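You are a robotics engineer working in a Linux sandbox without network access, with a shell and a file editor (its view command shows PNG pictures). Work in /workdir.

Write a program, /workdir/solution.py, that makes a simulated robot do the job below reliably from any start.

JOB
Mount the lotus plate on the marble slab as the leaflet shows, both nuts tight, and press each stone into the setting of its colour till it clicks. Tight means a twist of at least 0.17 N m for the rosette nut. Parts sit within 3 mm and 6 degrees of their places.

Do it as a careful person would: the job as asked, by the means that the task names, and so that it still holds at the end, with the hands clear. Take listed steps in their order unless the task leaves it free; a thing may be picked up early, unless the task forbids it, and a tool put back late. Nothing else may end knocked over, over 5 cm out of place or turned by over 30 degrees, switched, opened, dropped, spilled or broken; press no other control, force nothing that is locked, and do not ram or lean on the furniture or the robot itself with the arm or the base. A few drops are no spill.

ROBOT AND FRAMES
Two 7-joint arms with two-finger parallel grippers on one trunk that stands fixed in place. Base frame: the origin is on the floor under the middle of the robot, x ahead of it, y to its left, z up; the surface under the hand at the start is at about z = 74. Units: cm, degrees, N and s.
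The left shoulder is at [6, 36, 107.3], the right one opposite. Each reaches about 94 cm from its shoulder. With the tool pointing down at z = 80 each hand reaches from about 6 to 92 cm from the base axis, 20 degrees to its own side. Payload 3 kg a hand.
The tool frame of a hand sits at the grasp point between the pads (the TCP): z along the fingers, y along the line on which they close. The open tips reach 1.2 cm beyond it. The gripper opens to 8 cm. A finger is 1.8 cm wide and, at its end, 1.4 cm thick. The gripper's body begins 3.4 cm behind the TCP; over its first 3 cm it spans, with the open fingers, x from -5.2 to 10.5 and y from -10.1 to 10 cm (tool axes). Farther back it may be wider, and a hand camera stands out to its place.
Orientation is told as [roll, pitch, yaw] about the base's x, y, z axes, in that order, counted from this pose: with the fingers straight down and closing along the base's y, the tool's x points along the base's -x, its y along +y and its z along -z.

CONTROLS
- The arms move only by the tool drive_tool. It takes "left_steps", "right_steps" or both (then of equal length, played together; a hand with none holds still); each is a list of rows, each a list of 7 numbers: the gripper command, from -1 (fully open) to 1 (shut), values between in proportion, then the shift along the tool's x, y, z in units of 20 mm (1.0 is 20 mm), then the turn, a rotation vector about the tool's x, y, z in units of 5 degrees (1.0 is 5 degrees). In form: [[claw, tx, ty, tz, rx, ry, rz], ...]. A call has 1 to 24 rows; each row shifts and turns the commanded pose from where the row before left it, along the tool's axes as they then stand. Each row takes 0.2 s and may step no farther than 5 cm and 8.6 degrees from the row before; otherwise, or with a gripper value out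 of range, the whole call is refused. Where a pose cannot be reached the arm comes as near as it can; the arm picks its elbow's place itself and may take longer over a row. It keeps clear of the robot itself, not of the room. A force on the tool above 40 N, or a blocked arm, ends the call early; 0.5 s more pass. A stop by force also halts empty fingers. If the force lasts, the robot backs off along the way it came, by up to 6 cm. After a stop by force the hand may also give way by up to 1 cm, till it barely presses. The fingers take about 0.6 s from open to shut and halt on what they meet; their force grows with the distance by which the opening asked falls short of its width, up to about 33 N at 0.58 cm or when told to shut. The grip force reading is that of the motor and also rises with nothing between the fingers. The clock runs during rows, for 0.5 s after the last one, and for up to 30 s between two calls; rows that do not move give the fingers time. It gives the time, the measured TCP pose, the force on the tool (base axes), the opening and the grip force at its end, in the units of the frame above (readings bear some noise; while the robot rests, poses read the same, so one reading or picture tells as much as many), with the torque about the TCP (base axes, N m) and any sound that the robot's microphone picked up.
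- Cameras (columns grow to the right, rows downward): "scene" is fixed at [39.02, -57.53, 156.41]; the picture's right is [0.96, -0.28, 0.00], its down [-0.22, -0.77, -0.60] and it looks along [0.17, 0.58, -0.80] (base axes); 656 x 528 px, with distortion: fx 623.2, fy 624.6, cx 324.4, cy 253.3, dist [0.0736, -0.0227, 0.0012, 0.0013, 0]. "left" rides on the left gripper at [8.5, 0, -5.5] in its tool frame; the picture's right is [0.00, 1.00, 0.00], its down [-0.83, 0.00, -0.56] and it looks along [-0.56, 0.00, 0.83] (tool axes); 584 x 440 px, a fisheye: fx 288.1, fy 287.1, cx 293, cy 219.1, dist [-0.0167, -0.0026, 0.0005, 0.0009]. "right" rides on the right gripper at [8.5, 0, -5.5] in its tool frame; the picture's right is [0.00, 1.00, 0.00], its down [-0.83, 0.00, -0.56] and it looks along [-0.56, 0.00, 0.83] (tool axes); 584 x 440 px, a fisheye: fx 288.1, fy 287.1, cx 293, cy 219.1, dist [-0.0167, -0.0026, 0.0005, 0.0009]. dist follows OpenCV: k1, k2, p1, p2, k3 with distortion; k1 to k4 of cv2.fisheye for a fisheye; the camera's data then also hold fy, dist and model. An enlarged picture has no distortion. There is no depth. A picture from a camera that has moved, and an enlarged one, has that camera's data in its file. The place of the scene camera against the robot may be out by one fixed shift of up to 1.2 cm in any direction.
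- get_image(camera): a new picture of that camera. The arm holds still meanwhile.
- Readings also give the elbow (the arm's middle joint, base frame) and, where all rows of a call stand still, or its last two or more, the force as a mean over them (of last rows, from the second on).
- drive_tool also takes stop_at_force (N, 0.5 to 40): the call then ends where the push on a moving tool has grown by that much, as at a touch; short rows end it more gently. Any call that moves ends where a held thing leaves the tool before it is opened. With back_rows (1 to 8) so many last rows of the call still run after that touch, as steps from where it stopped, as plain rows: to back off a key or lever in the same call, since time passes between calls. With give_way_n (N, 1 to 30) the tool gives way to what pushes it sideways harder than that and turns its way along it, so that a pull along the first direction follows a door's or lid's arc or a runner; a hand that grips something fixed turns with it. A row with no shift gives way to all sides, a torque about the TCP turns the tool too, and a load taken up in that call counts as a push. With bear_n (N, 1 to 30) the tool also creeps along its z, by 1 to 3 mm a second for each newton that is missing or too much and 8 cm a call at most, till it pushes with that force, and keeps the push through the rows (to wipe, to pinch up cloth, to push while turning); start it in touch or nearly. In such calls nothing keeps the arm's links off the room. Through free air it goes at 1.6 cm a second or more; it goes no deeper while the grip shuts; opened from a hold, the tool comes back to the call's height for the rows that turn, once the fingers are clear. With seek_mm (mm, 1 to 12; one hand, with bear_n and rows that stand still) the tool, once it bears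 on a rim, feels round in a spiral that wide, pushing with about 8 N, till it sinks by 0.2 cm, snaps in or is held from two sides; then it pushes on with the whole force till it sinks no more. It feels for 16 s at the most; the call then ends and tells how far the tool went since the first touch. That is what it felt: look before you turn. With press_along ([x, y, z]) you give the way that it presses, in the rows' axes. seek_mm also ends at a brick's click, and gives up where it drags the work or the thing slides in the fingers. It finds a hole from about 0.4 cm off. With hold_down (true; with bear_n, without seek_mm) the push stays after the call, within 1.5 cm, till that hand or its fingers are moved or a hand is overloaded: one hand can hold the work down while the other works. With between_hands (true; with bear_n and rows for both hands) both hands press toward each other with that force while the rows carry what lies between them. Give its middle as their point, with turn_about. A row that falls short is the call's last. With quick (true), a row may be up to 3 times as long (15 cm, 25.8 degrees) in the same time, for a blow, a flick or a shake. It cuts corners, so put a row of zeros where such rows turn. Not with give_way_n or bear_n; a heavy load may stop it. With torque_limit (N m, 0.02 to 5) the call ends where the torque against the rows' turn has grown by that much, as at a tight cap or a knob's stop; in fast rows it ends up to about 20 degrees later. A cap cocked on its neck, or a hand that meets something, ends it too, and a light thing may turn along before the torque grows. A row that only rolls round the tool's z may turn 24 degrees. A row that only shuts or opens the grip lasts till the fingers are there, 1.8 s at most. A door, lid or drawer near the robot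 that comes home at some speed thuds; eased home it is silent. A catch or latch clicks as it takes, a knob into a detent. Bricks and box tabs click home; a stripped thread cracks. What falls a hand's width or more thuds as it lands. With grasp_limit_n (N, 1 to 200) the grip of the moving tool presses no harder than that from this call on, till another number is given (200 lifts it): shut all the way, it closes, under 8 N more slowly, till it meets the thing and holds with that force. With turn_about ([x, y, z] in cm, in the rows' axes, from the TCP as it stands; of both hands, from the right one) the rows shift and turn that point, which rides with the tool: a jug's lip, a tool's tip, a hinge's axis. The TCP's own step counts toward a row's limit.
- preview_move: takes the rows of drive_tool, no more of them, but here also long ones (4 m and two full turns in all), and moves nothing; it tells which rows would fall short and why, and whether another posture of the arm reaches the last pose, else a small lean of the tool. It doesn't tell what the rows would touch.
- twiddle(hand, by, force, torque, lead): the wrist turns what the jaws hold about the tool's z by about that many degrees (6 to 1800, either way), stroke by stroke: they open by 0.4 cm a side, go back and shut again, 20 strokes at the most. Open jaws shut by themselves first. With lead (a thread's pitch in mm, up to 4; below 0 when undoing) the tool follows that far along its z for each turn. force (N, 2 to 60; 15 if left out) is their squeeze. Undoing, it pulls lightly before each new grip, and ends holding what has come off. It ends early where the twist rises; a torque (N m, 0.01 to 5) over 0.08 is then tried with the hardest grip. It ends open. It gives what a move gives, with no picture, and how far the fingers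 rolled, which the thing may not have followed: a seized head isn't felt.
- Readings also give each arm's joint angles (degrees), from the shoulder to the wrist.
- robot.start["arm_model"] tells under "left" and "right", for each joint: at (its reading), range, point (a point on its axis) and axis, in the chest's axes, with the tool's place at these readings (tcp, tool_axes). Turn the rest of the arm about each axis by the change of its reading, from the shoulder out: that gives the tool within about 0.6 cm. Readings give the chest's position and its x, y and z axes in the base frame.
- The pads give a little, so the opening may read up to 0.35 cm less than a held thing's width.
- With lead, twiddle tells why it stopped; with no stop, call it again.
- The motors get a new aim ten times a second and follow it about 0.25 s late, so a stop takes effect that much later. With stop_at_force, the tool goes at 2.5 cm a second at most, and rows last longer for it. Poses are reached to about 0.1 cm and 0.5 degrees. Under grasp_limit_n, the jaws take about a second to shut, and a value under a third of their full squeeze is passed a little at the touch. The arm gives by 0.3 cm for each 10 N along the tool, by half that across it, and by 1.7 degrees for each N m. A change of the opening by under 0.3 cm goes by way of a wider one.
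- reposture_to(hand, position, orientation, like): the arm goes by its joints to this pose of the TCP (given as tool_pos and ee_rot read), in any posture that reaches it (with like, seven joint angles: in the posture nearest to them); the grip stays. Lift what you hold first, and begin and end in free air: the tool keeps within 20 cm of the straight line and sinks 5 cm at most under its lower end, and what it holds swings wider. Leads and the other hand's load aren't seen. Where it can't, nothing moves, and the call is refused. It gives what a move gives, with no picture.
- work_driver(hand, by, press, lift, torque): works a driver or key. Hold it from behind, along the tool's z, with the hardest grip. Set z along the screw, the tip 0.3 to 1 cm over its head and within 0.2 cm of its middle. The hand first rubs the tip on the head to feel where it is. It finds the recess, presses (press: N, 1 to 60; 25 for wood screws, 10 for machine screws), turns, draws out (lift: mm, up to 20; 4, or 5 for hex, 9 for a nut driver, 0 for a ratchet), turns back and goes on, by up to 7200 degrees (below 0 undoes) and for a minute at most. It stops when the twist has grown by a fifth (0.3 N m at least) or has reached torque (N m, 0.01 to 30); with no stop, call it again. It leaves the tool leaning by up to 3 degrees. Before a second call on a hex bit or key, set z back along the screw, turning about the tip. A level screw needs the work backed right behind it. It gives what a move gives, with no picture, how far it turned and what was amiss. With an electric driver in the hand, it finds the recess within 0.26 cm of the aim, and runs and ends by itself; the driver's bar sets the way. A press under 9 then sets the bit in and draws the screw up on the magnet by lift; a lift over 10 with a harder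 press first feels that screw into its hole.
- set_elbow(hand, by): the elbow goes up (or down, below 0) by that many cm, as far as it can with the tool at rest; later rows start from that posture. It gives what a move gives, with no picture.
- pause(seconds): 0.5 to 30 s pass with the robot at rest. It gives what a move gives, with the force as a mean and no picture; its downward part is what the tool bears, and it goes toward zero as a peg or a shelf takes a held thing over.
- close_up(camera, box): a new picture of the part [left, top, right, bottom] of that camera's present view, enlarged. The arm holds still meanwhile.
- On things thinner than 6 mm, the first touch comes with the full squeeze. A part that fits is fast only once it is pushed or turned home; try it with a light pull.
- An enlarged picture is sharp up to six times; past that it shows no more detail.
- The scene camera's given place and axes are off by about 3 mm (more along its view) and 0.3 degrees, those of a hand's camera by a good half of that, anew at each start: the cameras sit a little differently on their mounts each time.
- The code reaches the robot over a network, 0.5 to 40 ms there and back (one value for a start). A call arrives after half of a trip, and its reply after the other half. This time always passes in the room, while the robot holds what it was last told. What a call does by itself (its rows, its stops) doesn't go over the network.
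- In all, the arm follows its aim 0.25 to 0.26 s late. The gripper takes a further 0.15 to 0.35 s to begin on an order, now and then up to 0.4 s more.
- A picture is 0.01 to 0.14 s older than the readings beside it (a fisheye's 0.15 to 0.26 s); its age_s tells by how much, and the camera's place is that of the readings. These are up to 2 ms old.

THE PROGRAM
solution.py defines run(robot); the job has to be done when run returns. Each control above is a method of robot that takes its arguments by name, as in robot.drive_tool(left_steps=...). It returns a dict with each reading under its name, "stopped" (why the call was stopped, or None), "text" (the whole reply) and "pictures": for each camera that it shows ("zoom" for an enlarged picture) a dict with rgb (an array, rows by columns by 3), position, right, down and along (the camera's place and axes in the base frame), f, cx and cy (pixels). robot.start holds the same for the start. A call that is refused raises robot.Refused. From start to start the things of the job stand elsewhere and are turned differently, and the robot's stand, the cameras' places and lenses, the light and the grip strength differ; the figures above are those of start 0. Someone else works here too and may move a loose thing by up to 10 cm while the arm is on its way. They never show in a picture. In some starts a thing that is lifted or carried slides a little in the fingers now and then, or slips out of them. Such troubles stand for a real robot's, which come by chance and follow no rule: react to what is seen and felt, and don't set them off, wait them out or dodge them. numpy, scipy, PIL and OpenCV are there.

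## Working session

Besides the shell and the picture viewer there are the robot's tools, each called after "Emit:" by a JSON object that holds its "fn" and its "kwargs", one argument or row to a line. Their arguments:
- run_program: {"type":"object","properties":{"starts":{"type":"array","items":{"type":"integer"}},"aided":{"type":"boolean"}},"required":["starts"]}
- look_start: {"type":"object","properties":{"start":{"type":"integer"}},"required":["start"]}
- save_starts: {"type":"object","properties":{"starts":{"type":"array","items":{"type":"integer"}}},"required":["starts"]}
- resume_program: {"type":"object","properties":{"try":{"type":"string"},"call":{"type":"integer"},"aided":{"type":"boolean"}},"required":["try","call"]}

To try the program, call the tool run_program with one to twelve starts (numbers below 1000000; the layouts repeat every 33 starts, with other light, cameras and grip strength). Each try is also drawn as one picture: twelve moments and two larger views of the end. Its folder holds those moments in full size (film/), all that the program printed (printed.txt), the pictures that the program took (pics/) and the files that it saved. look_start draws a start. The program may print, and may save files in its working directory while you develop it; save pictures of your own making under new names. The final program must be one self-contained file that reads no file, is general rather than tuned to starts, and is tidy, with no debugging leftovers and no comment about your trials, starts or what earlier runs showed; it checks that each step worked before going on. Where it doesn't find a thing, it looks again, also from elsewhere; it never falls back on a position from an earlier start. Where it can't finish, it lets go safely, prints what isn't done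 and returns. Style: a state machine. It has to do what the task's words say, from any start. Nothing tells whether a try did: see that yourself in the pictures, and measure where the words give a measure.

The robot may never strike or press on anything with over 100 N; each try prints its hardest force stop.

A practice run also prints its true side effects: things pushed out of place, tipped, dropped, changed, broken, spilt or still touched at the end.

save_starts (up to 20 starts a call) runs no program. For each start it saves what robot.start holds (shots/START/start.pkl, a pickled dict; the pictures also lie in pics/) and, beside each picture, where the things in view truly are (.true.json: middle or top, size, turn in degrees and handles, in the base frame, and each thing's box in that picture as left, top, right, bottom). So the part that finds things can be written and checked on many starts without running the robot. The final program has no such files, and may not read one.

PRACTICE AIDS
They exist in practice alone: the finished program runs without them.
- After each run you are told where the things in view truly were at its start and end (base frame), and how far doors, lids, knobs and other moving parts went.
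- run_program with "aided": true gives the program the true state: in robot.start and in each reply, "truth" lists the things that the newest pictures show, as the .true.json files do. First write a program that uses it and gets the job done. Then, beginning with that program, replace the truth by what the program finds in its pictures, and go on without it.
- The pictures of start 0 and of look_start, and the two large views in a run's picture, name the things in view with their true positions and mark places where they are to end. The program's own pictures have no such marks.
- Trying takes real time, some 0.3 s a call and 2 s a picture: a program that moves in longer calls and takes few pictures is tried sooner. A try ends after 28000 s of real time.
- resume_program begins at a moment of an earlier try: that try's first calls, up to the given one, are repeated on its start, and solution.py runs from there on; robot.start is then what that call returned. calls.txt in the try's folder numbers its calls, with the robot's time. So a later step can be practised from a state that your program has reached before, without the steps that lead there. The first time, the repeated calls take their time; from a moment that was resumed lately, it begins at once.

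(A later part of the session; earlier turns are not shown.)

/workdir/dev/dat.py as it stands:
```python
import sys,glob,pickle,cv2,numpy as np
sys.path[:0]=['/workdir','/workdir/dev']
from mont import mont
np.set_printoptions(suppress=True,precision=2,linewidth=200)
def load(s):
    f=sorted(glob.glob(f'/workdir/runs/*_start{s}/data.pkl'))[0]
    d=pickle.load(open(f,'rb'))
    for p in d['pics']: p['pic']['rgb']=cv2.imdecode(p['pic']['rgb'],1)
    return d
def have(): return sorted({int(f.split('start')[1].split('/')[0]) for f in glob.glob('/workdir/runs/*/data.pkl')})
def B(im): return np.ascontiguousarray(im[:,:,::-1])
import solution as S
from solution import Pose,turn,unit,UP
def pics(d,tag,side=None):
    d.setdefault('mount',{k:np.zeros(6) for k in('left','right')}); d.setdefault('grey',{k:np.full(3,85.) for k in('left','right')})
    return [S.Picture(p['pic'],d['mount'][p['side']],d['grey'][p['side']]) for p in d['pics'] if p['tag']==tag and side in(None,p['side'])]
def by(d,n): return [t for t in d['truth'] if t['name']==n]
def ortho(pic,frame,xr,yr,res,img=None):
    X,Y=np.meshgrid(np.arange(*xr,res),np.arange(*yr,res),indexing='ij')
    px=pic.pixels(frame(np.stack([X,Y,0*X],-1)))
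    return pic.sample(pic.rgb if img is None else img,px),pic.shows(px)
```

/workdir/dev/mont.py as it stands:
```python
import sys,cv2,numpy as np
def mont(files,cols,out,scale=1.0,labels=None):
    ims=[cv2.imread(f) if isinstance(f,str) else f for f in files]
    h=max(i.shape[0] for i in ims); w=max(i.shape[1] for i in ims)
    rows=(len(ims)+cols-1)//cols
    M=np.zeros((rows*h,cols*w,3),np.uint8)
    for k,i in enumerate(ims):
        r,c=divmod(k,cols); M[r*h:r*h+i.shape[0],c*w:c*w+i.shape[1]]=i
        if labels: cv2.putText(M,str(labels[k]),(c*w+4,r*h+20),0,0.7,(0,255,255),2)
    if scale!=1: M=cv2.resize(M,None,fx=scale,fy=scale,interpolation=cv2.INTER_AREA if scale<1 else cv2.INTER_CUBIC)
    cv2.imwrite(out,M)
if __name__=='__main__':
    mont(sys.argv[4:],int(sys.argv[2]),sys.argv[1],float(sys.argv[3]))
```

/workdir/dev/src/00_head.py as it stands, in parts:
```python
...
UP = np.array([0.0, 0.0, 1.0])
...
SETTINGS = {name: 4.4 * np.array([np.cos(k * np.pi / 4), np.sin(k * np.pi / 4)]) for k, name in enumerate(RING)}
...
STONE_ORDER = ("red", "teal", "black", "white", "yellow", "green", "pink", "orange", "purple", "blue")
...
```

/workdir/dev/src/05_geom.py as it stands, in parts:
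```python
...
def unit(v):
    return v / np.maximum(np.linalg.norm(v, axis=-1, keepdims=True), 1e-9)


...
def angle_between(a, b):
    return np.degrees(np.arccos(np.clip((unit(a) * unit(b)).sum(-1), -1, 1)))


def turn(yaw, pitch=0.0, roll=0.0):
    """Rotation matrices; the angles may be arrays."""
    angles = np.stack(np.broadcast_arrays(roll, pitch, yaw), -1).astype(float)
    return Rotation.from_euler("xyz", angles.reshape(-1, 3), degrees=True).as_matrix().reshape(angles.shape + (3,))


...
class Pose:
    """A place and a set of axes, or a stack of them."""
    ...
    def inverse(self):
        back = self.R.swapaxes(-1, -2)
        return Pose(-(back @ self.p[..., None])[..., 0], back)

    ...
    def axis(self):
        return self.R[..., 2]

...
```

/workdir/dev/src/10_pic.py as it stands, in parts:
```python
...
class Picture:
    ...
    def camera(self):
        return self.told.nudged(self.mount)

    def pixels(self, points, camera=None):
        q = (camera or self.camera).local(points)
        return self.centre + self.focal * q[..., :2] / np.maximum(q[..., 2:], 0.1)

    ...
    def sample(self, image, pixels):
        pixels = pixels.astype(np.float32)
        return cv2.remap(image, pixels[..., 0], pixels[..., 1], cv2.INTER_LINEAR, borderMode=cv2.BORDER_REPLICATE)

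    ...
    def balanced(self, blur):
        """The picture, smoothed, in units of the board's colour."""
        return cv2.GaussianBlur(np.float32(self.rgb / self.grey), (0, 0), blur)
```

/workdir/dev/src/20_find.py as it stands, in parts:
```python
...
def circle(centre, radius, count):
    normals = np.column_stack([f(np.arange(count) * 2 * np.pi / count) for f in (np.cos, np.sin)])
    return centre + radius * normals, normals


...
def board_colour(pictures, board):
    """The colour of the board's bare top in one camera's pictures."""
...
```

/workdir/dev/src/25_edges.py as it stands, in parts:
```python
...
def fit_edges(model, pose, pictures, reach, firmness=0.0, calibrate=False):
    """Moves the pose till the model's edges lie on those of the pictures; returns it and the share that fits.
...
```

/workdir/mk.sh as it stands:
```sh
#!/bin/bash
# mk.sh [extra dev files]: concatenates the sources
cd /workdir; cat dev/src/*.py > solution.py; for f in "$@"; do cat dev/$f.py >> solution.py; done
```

```bash
cd /workdir/dev; cat >> src/25_edges.py <<'E'

LEVEL = (0, 0, 1e3, 1e3, 1e3, 0)    # firmness that keeps a thing on its plane


def fit_resting(model, pose, pictures, reach, planes, calibrate=False):
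    """Like fit_edges, but a thing found to lie on one of the planes is then measured as lying exactly on it."""
    pose, share = fit_edges(model, pose, pictures, reach, (0, 0, 1, 0.3, 0.3, 0), calibrate)
    for plane in planes:
        local = plane.inverse() @ pose
        if abs(local.p[2]) < 0.25 and angle_between(local.axis, UP) < 1.2:
            return fit_edges(model, plane @ Pose(local.p * [1, 1, 0], turn(local.yaw)), pictures, 0.2, LEVEL, calibrate)
    return pose, share

E
cat > src/30_shape.py <<'E'

# ---------------------------------------------------------------------------------------------- nuts and stones

class Shape:
    """A body of revolution about z, its origin halfway up; the profile lists (height, radius, surface up to there)."""

    def __init__(self, profile, grip_top):
        self.profile = profile
        self.height, self.radius = np.array([row[:2] for row in profile]).max(0)
        self.grip_top = grip_top        # the wall that can be gripped ends at this height
        self.rough, self.fine = self.samples(0.36 * self.radius), self.samples(0.1)

    def samples(self, spacing):
        """Points on the surface, their normals scaled by their area, and what surface each is."""
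        points, patches, surfaces = [], [], []
        for (h0, r0, _), (h1, r1, surface) in zip([(0, 0, None)] + self.profile, self.profile):
            rings = int(np.hypot(h1 - h0, r1 - r0) / spacing) + 1
            for share in (np.arange(rings) + 0.5) / rings:
                h, r = h0 + share * (h1 - h0), r0 + share * (r1 - r0)
                count = max(int(2 * np.pi * r / spacing / 1.3), 5)
                xy, out = circle((0, 0), r, count)
                points.append(np.c_[xy, np.full(count, h - self.height / 2)])
                patches.append(np.c_[out * (h1 - h0), np.full(count, r0 - r1)] * 2 * np.pi * r / rings / count)
                surfaces += [surface] * count
        return np.vstack(points), np.vstack(patches), np.array(surfaces)

    def depth(self, axis):
        """How far the body reaches below its origin when its axis points that way."""
        rise = np.asarray(axis)[..., 2:]
        h, r = np.array([row[:2] for row in self.profile]).T
        return (r * np.sqrt(np.maximum(1 - rise ** 2, 0)) - (h - self.height / 2) * rise).max(-1)


def stone_shape(radius, band, ring, height):
    return Shape([(0, radius - 0.1, "brass"), (0.1, radius, "brass"), (band, radius, "brass"), (ring, radius, "gem"),
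                  (ring + 0.06, 0.92 * radius, "brass"), (height, 0.53 * radius, "gem"), (height, 0, "gem")], ring)


SHAPES = {name: stone_shape(0.8, 0.8, 1.24, 1.7) for name in STONE_ORDER}
SHAPES["red"] = stone_shape(1.3, 1.6, 2.04, 2.7)
SHAPES["nut"] = Shape([(0, 0.33, "hole"), (0, 1.15, "brass"), (0.1, 1.24, "brass"), (1.15, 1.24, "brass"),
                       (1.3, 1.1, "brass"), (1.8, 0.12, "brass"), (1.8, 0, "brass")], 1.2)

E
../mk.sh; cat > prep.py <<'E'
from dat import *
for s in have():
    d=load(s); P=pics(d,'survey'); tb,tl,ts,tp=[by(d,n)[0] for n in('grey work board','plaque leaflet','marble slab','lotus plate')]
    b=Pose([*tb['centre'][:2],75.2])
    for k in d['grey']: d['grey'][k][:]=S.board_colour(pics(d,'survey',k),b)
    sl=Pose([*ts['centre'][:2],77.4],turn(ts['yaw'])); sl,q=S.fit_edges(S.SLAB_EDGES,sl,P,0.9,[0,0,10,1,1,0]); R={}
    for k in d['grey']:
        R[k],q2=S.fit_resting(S.SLAB_EDGES,sl,pics(d,'slab',k),0.5,[Pose([0,0,77.4])],calibrate=True)
    print(s,round(q2,2),R['left'].p-R['right'].p,(R['left'].yaw-R['right'].yaw).round(2),R['left'].p-ts['centre'],R['left'].axis[:2]*57.3,*d['mount'].values())
    pl=Pose([*tp['centre'][:2],75.2],turn(tp['yaw']))@Pose([0,-1.77,0]); l=Pose([*tl['centre'][:2],74],turn(tl['yaw']+90))@Pose([-9.6,0,0])
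    pickle.dump(dict(board=(b.p,b.R),leaflet=(l.p,l.R),plate=(pl.p,pl.R),slab=(R['left'].p,R['left'].R),mount=d['mount'],grey=d['grey']),open(f'cache/{s}.pkl','wb'))
E
python3 prep.py; cat >> dat.py <<'E'
def full(s):
    d=load(s); c=pickle.load(open(f'/workdir/dev/cache/{s}.pkl','rb'))
    for k,v in c.items(): d[k]=Pose(*v) if isinstance(v,tuple) else v
    d['parts']=[]
    raw=[p for p in d['pics'] if p['tag']=='part']; P=pics(d,'part')
    for i in range(0,len(raw),2):
        t=raw[i]['part']; d['parts'].append((t['name'].split()[0].replace('rosette','nut'),t,P[i:i+2]))
    return d
E
python3 -c "
from dat import *
for s in (33,37,38,39,50,60,87,76): print(s,[(k,t['yaw'],t['tilt']) for k,t,_ in full(s)['parts'] if t['tilt']>1])"
```

```text
33 0.75 [ 0.07 -0.02 -1.7 ] 0.68 [ 0.03  0.02 -0.42] [-0.1  -0.11] [ 0.04 -0.18  0.59  0.18  0.19  0.  ] [-0.01  0.38 -0.56 -0.16  0.03 -0.01]
35 0.72 [-0.16 -0.11  0.35] 0.06 [-0.05 -0.02  0.75] [-0.11  0.48] [-0.14  0.07 -0.52  0.06 -0.03 -0.04] [ 0.03 -0.07  0.24 -0.05 -0.01  0.02]
37 0.63 [ 0.11 -0.06 -0.31] 0.68 [ 0.17 -0.08  0.4 ] [-0.  0.] [ 0.04 -0.01  0.4   0.16 -0.12 -0.01] [ 0.04  0.14 -0.52  0.11  0.29  0.15]
38 0.66 [ 0.06 -0.   -1.14] -0.15 [ 0.02  0.07 -0.22] [0.35 0.22] [-0.1  -0.17  0.62  0.06  0.12  0.1 ] [ 0.11  0.14 -0.31 -0.03  0.02 -0.02]
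39 0.79 [ 0.13 -0.06 -1.72] 0.03 [ 0.16 -0.05 -0.59] [ 0.33 -0.43] [ 0.08 -0.1   0.93  0.26  0.04  0.  ] [ 0.03  0.11 -0.35 -0.13  0.02 -0.  ]
41 0.7 [ 0.09 -0.17 -0.  ] -0.32 [ 0.11 -0.13  0.4 ] [0. 0.] [ 0.26  0.14  0.1  -0.27 -0.02 -0.01] [ 0.05 -0.16  0.16  0.09 -0.08 -0.06]
42 0.77 [ 0.3  -0.16  1.3 ] -0.64 [ 0.26 -0.09  1.05] [-0.49  0.23] [-0.11  0.26 -0.35 -0.21 -0.21 -0.09] [-0.22 -0.19  0.64  0.06 -0.11 -0.02]
44 0.67 [ 0.1  -0.01 -0.9 ] -0.16 [ 0.18 -0.05 -0.5 ] [-0.5   0.08] [ 0.16 -0.24  0.85  0.11  0.07 -0.02] [ 0.14  0.09  0.17 -0.03  0.05  0.  ]
48 0.63 [ 0.03 -0.21  0.35] 0.29 [ 0.11 -0.05  0.4 ] [ 0. -0.] [ 0.12 -0.05  0.36  0.01 -0.08 -0.1 ] [ 0.06 -0.15  0.39  0.09 -0.01  0.  ]
49 0.68 [-0.04  0.07 -0.6 ] 0.11 [-0.02  0.02  0.2 ] [-5.12 -0.  ] [ 0.11 -0.11  0.14  0.01  0.02  0.02] [-0.1   0.32 -0.15 -0.11  0.02  0.04]
50 0.55 [ 0.04 -0.06 -0.23] 0.52 [ 0.08 -0.05 -0.24] [-0.15  0.06] [ 0.18 -0.32  0.62  0.17  0.02 -0.07] [ 0.   -0.27  0.3   0.08  0.2   0.06]
58 0.66 [ 0.01 -0.09 -1.27] -0.14 [ 0.13 -0.   -0.03] [0.09 0.3 ] [-0.04 -0.3   0.33  0.1  -0.13  0.03] [-0.12  0.4  -0.95 -0.16  0.1   0.02]
60 0.63 [ 0.   -0.01 -0.  ] -0.35 [-0.02 -0.03  0.4 ] [0. 0.] [ 0.02 -0.05 -0.1  -0.08  0.13  0.06] [-0.05  0.06 -0.2  -0.13  0.04  0.05]
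62 0.71 [ 0.07  0.04 -0.  ] -0.12 [ 0.03 -0.04  0.4 ] [0. 0.] [ 0.1   0.18  0.21  0.02  0.03 -0.01] [ 0.03  0.01 -0.45 -0.11  0.08  0.  ]
66 0.8 [ 0.04  0.05 -0.  ] -0.11 [ 0.03 -0.    0.4 ] [0. 0.] [ 0.03  0.12  0.25  0.1  -0.1   0.13] [-0.02  0.05 -0.28 -0.11  0.14 -0.09]
70 0.84 [ 0.07 -0.02  0.  ] 0.19 [0.06 0.   0.4 ] [-0.  0.] [-0.21 -0.07 -0.34  0.05  0.11 -0.05] [-0.25 -0.16 -0.26  0.1  -0.12 -0.  ]
71 0.72 [-0.06 -0.02 -0.  ] 0.07 [0.06 0.08 0.4 ] [-0. -0.] [-0.18 -0.02 -0.05  0.13 -0.09 -0.18] [-0.11  0.06  0.43 -0.09 -0.01  0.18]
72 0.78 [ 0.09 -0.03 -0.  ] -0.17 [-0.04  0.04  0.4 ] [0. 0.] [ 0.06  0.03  0.24  0.09 -0.1  -0.04] [ 0.01  0.06 -0.02 -0.    0.12 -0.09]
73 0.76 [-0.09 -0.02 -0.  ] 0.21 [0.06 0.07 0.4 ] [-0.  0.] [ 0.21 -0.15 -0.42 -0.11 -0.17 -0.23] [-0.06  0.03 -0.14  0.    0.08  0.05]
76 0.7 [-0.04 -0.05 -0.  ] -0.03 [ 0.03 -0.    0.4 ] [ 0. -0.] [-0.07 -0.03 -0.09  0.09  0.2   0.05] [ 0.17  0.13  0.25 -0.13  0.04 -0.05]
77 0.76 [ 0.02 -0.09 -0.  ] 0.35 [0.03 0.04 0.4 ] [0. 0.] [-0.08  0.    0.03  0.18  0.08  0.06] [ 0.07 -0.03  0.04 -0.04 -0.16  0.05]
82 0.9 [ 0.07 -0.03 -0.13] -0.1 [-0.02  0.01  0.35] [-5.47  0.28] [ 0.04 -0.13  0.3  -0.01 -0.01 -0.06] [ 0.07  0.12 -0.17  0.04 -0.    0.01]
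87 0.75 [-0.    0.07 -0.  ] 0.05 [0.03 0.05 0.4 ] [ 0. -0.] [-0.11 -0.08 -0.2  -0.05  0.27 -0.01] [ 0.05  0.1   0.01 -0.07  0.06  0.04]
89 0.71 [-0.03 -0.07 -0.  ] 0.14 [-0.   0.   0.4] [ 0. -0.] [-0.05  0.08 -0.34  0.03  0.14  0.  ] [-0.05 -0.11  0.42 -0.18  0.02  0.16]
97 0.82 [ 0.   -0.08 -0.  ] 0.21 [0.   0.01 0.4 ] [0. 0.] [-0.   -0.02 -0.16  0.06  0.1   0.1 ] [ 0.09 -0.11  0.2   0.08  0.02  0.15]
98 0.75 [-0.04 -0.02 -0.  ] 0.3 [0.05 0.02 0.4 ] [ 0. -0.] [-0.19 -0.2   0.3  -0.09  0.11  0.17] [-0.17  0.01  0.31 -0.08 -0.17  0.22]
33 [('blue', 90.0, 90), ('orange', 82.0, 180), ('yellow', 59.0, 90)]
37 [('pink', -92.0, 90), ('nut', -127.0, 35)]
38 [('nut', 175.0, 151)]
39 [('black', -91.0, 90), ('pink', 77.0, 128)]
50 [('teal', -90.0, 90), ('nut', 105.0, 33)]
60 [('green', 123.0, 168), ('pink', 157.0, 90)]
87 [('red', 82.0, 90)]
76 [('teal', -97.0, 90)]
```

```bash
cd /workdir/dev; cat > col0.py <<'E'
from dat import *
rng=np.random.default_rng(0)
def feat(b):
    x=np.log(b+0.12); return np.stack([x[...,0]-x[...,1],x[...,2]-x[...,1],x.mean(-1)],-1)
def rest(kind,t):
    c=np.array(t['centre'],float); h=S.SHAPES[kind].height/2; c[2]=(74 if c[2]-h<74.6 else 75.2)+h; return Pose(c)
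def collect(d,poses,X,strict):
    for (kind,t,P),pose in zip(d['parts'],poses):
        if pose is None: continue
        pts,pat,sur=S.SHAPES[kind].fine
        for p in P:
            v=unit(pose.local(p.camera.p)); w=pat@v; c=w/np.linalg.norm(pat,axis=1)
            ok=c>strict
            if kind!='nut':
                sh=S.SHAPES[kind]; h=pts[:,2]+sh.height/2; m=0.1 if strict>0.3 else 0.03
                ok&=(np.abs(h-sh.profile[2][0])>m)
                if strict>0.3: ok&=(np.abs(h-sh.grip_top-0.03)>m)
            px=p.pixels(pose(pts)); f=feat(p.sample(p.balanced(0.8),px[:,None])[:,0])
            for s in('brass','gem','hole'):
                i=np.flatnonzero(ok&(sur==s))
                if len(i):
                    n=int(w[i].sum()*120)+1; X.setdefault(kind if s=='gem' else s,[]).append(f[rng.choice(i,n,p=w[i]/w[i].sum())])
def background(d,X,moved=()):
    b=d['board'].p; things=[(np.array(t['centre']),np.hypot(S.SHAPES[k].radius,S.SHAPES[k].height/2)+0.2) for k,t,_ in d['parts']]
    things+=[(d['plate']([*xy,0.8]),1.9 if k in('red','teal') else 1.1) for k,xy in S.SETTINGS.items()]+[(d['plate']([0,9,0.2]),1.5)]
    things+=[(d['slab']([x,-8.35,0]),1.2) for x in np.linspace(-3.3,3.3,8)]
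    for tag,n in(('survey',3000),('part',700),('slab',500),('plate',700)):
        for p in pics(d,tag):
            px=rng.uniform(0,583,(n,2)); px=px[px[:,1]<540]
            if tag=='part': px=np.vstack([px,rng.normal((292,310),75,(n,2)).clip(0,583)])
            ray=unit(np.c_[(px-p.centre)/p.focal,np.ones(len(px))]@p.camera.R.T); o=p.camera.p
            g=o+ray*((75.2-o[2])/ray[:,2:]); ok=(np.abs(g[:,1]-b[1])<32.3)&(g[:,0]>38)&(g[:,0]<d['leaflet'].p[0]+0.8)
            for c,r in things: ok&=np.linalg.norm(np.cross(c-o,ray),axis=1)>r
            if ok.any(): X.setdefault('ground',[]).append(feat(p.sample(p.balanced(0.8),px[ok,None])[:,0]))
if __name__=='__main__':
    X={}
    for s in have():
        d=full(s)
        if s>=66: collect(d,[rest(k,t) if t['tilt']<1 else None for k,t,_ in d['parts']],X,0.45)
        if s not in(49,62,82): background(d,X)
    X={k:np.vstack(v) for k,v in X.items()}; pickle.dump(X,open('cache/X0.pkl','wb'))
    col=dict(ground=(120,120,120),brass=(30,140,190),red=(0,0,255),teal=(200,200,0),black=(0,0,0),white=(255,180,180),yellow=(0,230,255),green=(0,170,0),pink=(200,120,255),orange=(0,100,255),purple=(200,0,140),blue=(255,40,0))
    im=np.full((800,1800,3),255,np.uint8)
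    for k in col:
        x=X[k][rng.choice(len(X[k]),30000 if k=='ground' else 6000 if k=='brass' else 2500)]; print(k,len(X[k]),np.median(X[k],0),X[k].std(0))
        for a in x:
            cv2.circle(im,(int(400+a[0]*220),int(400-a[1]*220)),1,col[k],-1); cv2.circle(im,(int(1350+a[1]*220),int(350-a[2]*220)),1,col[k],-1)
    cv2.imwrite('../view/a.png',im)
E
python3 col0.py
```

```text
ground 762125 [-0.   -0.07  0.11] [0.09 0.1  0.39]
brass 34118 [ 0.23 -0.89 -0.05] [0.07 0.19 0.51]
red 8830 [ 1.27  0.03 -0.04] [0.37 0.14 0.32]
teal 3123 [-1.14 -0.    0.39] [0.33 0.07 0.28]
black 2808 [ 0.03 -0.05 -0.49] [0.07 0.13 0.41]
white 3427 [ 0.04 -0.07  0.93] [0.03 0.08 0.27]
yellow 3423 [ 0.18 -1.38  0.35] [0.03 0.44 0.29]
green 3741 [-1.01 -0.6  -0.  ] [0.4  0.09 0.29]
pink 3120 [0.53 0.14 0.65] [0.08 0.1  0.26]
orange 3425 [ 0.7  -0.77  0.3 ] [0.11 0.2  0.29]
purple 3739 [0.62 0.83 0.28] [0.15 0.25 0.29]
blue 3432 [-0.32  0.73  0.05] [0.17 0.19 0.3 ]
```

View /workdir/view/a.png

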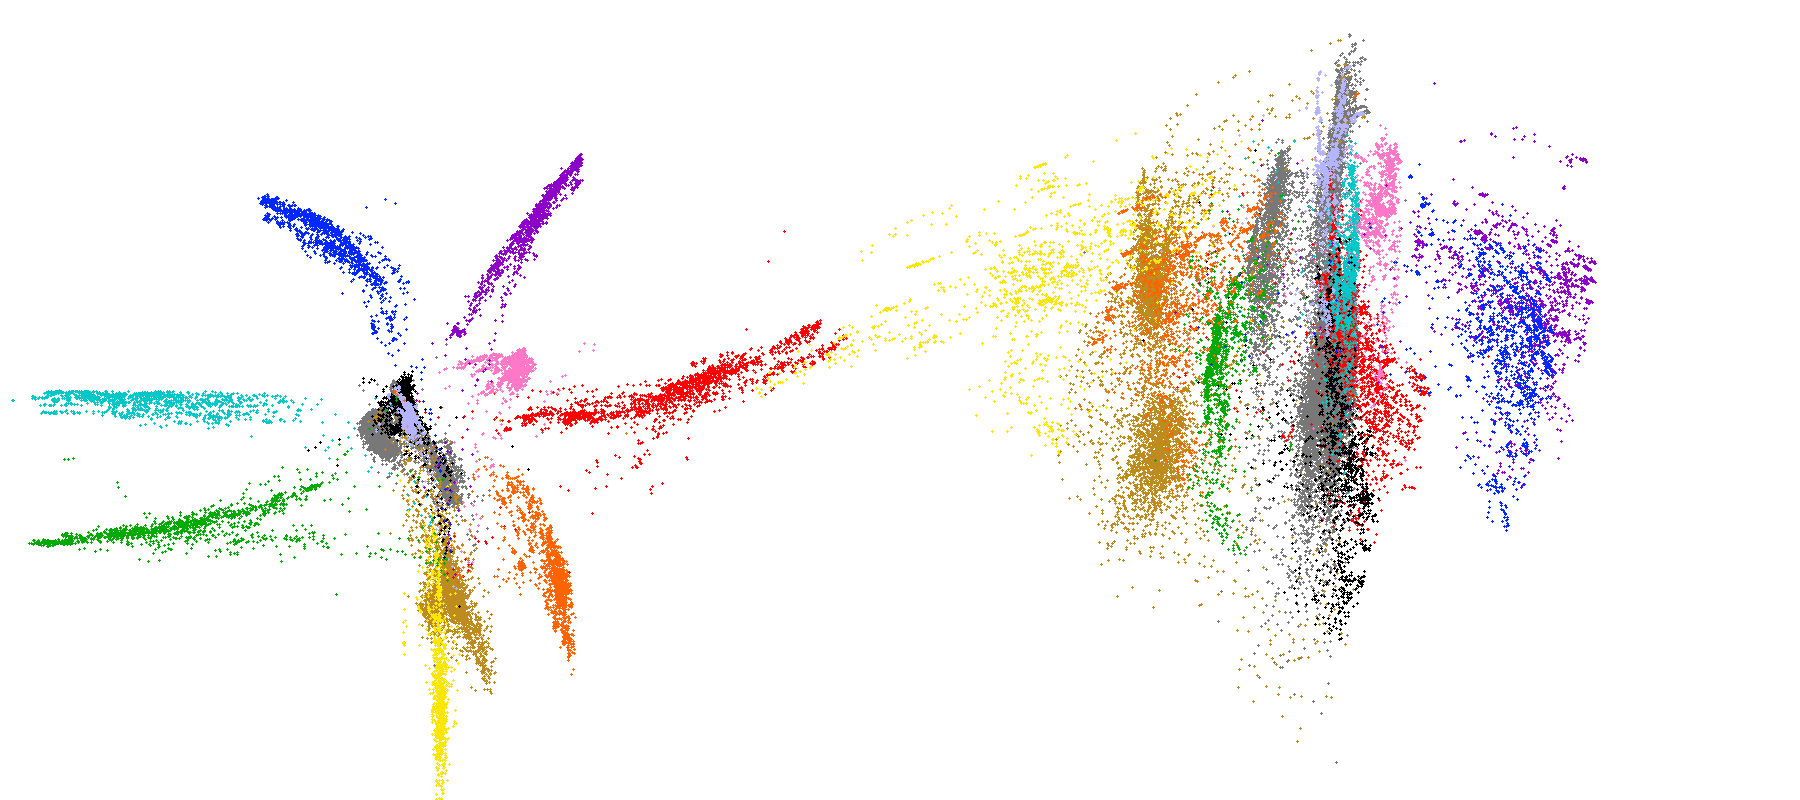

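```bash
cd /workdir; wc -l dev/src/*.py dev/*.py; cat dev/src/00_head.py dev/src/05_geom.py dev/src/10_pic.py
```

```text
   37 dev/src/00_head.py
  101 dev/src/05_geom.py
   41 dev/src/10_pic.py
  108 dev/src/20_find.py
   88 dev/src/25_edges.py
   43 dev/src/30_shape.py
   39 dev/src/40_world.py
  185 dev/src/50_arm.py
   82 dev/base.py
   67 dev/c1.py
   48 dev/col0.py
   29 dev/dat.py
   19 dev/e1.py
   27 dev/e2.py
   39 dev/e3.py
   41 dev/e4.py
   22 dev/e5.py
   15 dev/e6.py
   21 dev/e7.py
    9 dev/e8.py
   18 dev/e9.py
   28 dev/fake.py
    5 dev/lay.py
   55 dev/meas.py
   13 dev/mont.py
   11 dev/prep.py
   14 dev/t1.py
   13 dev/t2.py
   48 dev/t3.py
   21 dev/t4.py
    8 dev/truth.py
   23 dev/util.py
 1318 total
"""Mount the lotus plate on the marble slab, tighten both nuts and set the ten stones.

The hand cameras find everything; a model of the work place keeps the hands clear of it;
the class Job at the end is the state machine. Lengths are in cm, angles in degrees.
"""
import itertools
from dataclasses import dataclass, field

import cv2
import numpy as np
from scipy import ndimage
from scipy.optimize import least_squares, minimize
from scipy.spatial.transform import Rotation

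UP = np.array([0.0, 0.0, 1.0])
TABLE_Z = 74.0
BOARD_SIZE = np.array([32.0, 64.0, 1.2])
BOARD_Z = TABLE_Z + BOARD_SIZE[2]
LEAFLET_LEAN = 22.0

# The slab's frame lies in the middle of its top; the label is on the side of -y.
SLAB_SIZE = np.array([22.5, 20.0, 2.2])
LABEL_Y, LABEL_SIZE = -8.35, (7.0, 1.2)
STUD_X, STUD_RADIUS, STUD_HEIGHT = 8.8, 0.3, 1.5

# The plate's frame lies under the middle of its boss; mounted, it is the slab's frame.
EAR_END, EAR_HALF_WIDTH, SHEET, DISC_RADIUS = 10.4, 1.4, 0.3, 6.2
SETTING_FLOOR = 0.4
RING = ("yellow", "blue", "green", "pink", "black", "orange", "white", "purple")
SETTINGS = {name: 4.4 * np.array([np.cos(k * np.pi / 4), np.sin(k * np.pi / 4)]) for k, name in enumerate(RING)}
SETTINGS.update(red=np.array([0.0, 0.0]), teal=np.array([0.0, 7.6]))
STONE_ORDER = ("red", "teal", "black", "white", "yellow", "green", "pink", "orange", "purple", "blue")


class Setback(Exception):
    """A step did not go as planned; the state machine looks again and retries."""


# ---------------------------------------------------------------------------------------------- geometry

def unit(v):
    return v / np.maximum(np.linalg.norm(v, axis=-1, keepdims=True), 1e-9)


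def wrap(angle):
    return (angle + 180.0) % 360.0 - 180.0


def angle_between(a, b):
    return np.degrees(np.arccos(np.clip((unit(a) * unit(b)).sum(-1), -1, 1)))


def turn(yaw, pitch=0.0, roll=0.0):
    """Rotation matrices; the angles may be arrays."""
    angles = np.stack(np.broadcast_arrays(roll, pitch, yaw), -1).astype(float)
    return Rotation.from_euler("xyz", angles.reshape(-1, 3), degrees=True).as_matrix().reshape(angles.shape + (3,))


def swing(a, b):
    """The shortest rotation that takes direction a to direction b."""
    axis = np.cross(a, b)
    if np.linalg.norm(axis) < 1e-6:
        axis = np.cross(a, [0.6, 0.8, 0.0])
    return Rotation.from_rotvec(unit(axis) * angle_between(a, b), degrees=True).as_matrix()


FINGERS_DOWN = np.diag([-1.0, 1.0, -1.0])


def hand_turn(yaw, pitch=0.0, roll=0.0):
    """The tool's axes; a positive pitch raises the camera's side of the hand."""
    return turn(yaw, pitch, roll) @ FINGERS_DOWN


class Pose:
    """A place and a set of axes, or a stack of them."""

    def __init__(self, p=(0, 0, 0), R=np.eye(3)):
        self.p, self.R = np.array(p, float), np.array(R, float)

    def __matmul__(self, other):
        return Pose(self.p + (self.R @ other.p[..., None])[..., 0], self.R @ other.R)

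    def __getitem__(self, index):
        return Pose(self.p[index], self.R[index])

    def __call__(self, points):
        """Points of this frame, told in the outer frame."""
        points = np.asarray(points, float)
        return points @ self.R.swapaxes(-1, -2) + (self.p[:, None] if self.p.ndim > points.ndim - 1 > 0 else self.p)

    def local(self, points):
        return (np.asarray(points, float) - self.p) @ self.R

    def inverse(self):
        back = self.R.swapaxes(-1, -2)
        return Pose(-(back @ self.p[..., None])[..., 0], back)

    def shifted(self, shift):
        return Pose(self.p + shift, self.R)

    def nudged(self, step):
        """Moved by a shift and a rotation vector along its own axes."""
        return self @ Pose(step[:3], Rotation.from_rotvec(step[3:], degrees=True).as_matrix())

    @property
    def axis(self):
        return self.R[..., 2]

    @property
    def yaw(self):
        return np.degrees(np.arctan2(-self.R[..., 0, 1], self.R[..., 1, 1]))


def grid(*ranges):
    """All combinations of the values, one row each."""
    return np.array(list(itertools.product(*ranges)), float)


@dataclass
class Solid:
    """A box by its half sizes, or a cylinder about z by its radius and half height."""
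    pose: Pose
    half: tuple
    owner: object = None

    def distance(self, points):
        q = np.abs(self.pose.local(points))
        if len(self.half) == 2:
            q = np.stack([np.hypot(q[..., 0], q[..., 1]), q[..., 2]], -1)
        q = q - self.half
        return np.linalg.norm(np.maximum(q, 0), axis=-1) + np.minimum(q.max(-1), 0)


def post(frame, xy, radius, height, owner=None):
    """A cylinder that stands on the x-y plane of a frame."""
    return Solid(frame @ Pose([xy[0], xy[1], height / 2]), (radius, height / 2), owner)


# ---------------------------------------------------------------------------------------------- pictures

def camera_pose(data):
    return Pose(data["position"], np.column_stack([data["right"], data["down"], data["along"]]))


class Picture:
    """An enlarged picture. All of a camera's pictures share its `mount` (error of place) and `grey` (the board's colour)."""

    def __init__(self, data, mount, grey):
        self.rgb = np.asarray(data["rgb"])
        self.told = camera_pose(data)
        self.focal = np.array([data["f"], data.get("fy", data["f"])])
        self.centre = np.array([data["cx"], data["cy"]])
        self.mount, self.grey = mount, grey

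    @property
    def camera(self):
        return self.told.nudged(self.mount)

    def pixels(self, points, camera=None):
        q = (camera or self.camera).local(points)
        return self.centre + self.focal * q[..., :2] / np.maximum(q[..., 2:], 0.1)

    def shows(self, pixels, border=2):
        return ((pixels > border) & (pixels < np.array(self.rgb.shape[1::-1]) - 1 - border)).all(-1)

    def sample(self, image, pixels):
        pixels = pixels.astype(np.float32)
        return cv2.remap(image, pixels[..., 0], pixels[..., 1], cv2.INTER_LINEAR, borderMode=cv2.BORDER_REPLICATE)

    def spot(self, level):
        """The point at that height which is seen in the middle of the picture."""
        ray = self.camera.R @ np.r_[(np.array(self.rgb.shape[1::-1]) / 2 - self.centre) / self.focal, 1]
        return self.camera.p + ray * (level - self.camera.p[2]) / ray[2]

    def balanced(self, blur):
        """The picture, smoothed, in units of the board's colour."""
        return cv2.GaussianBlur(np.float32(self.rgb / self.grey), (0, 0), blur)
```

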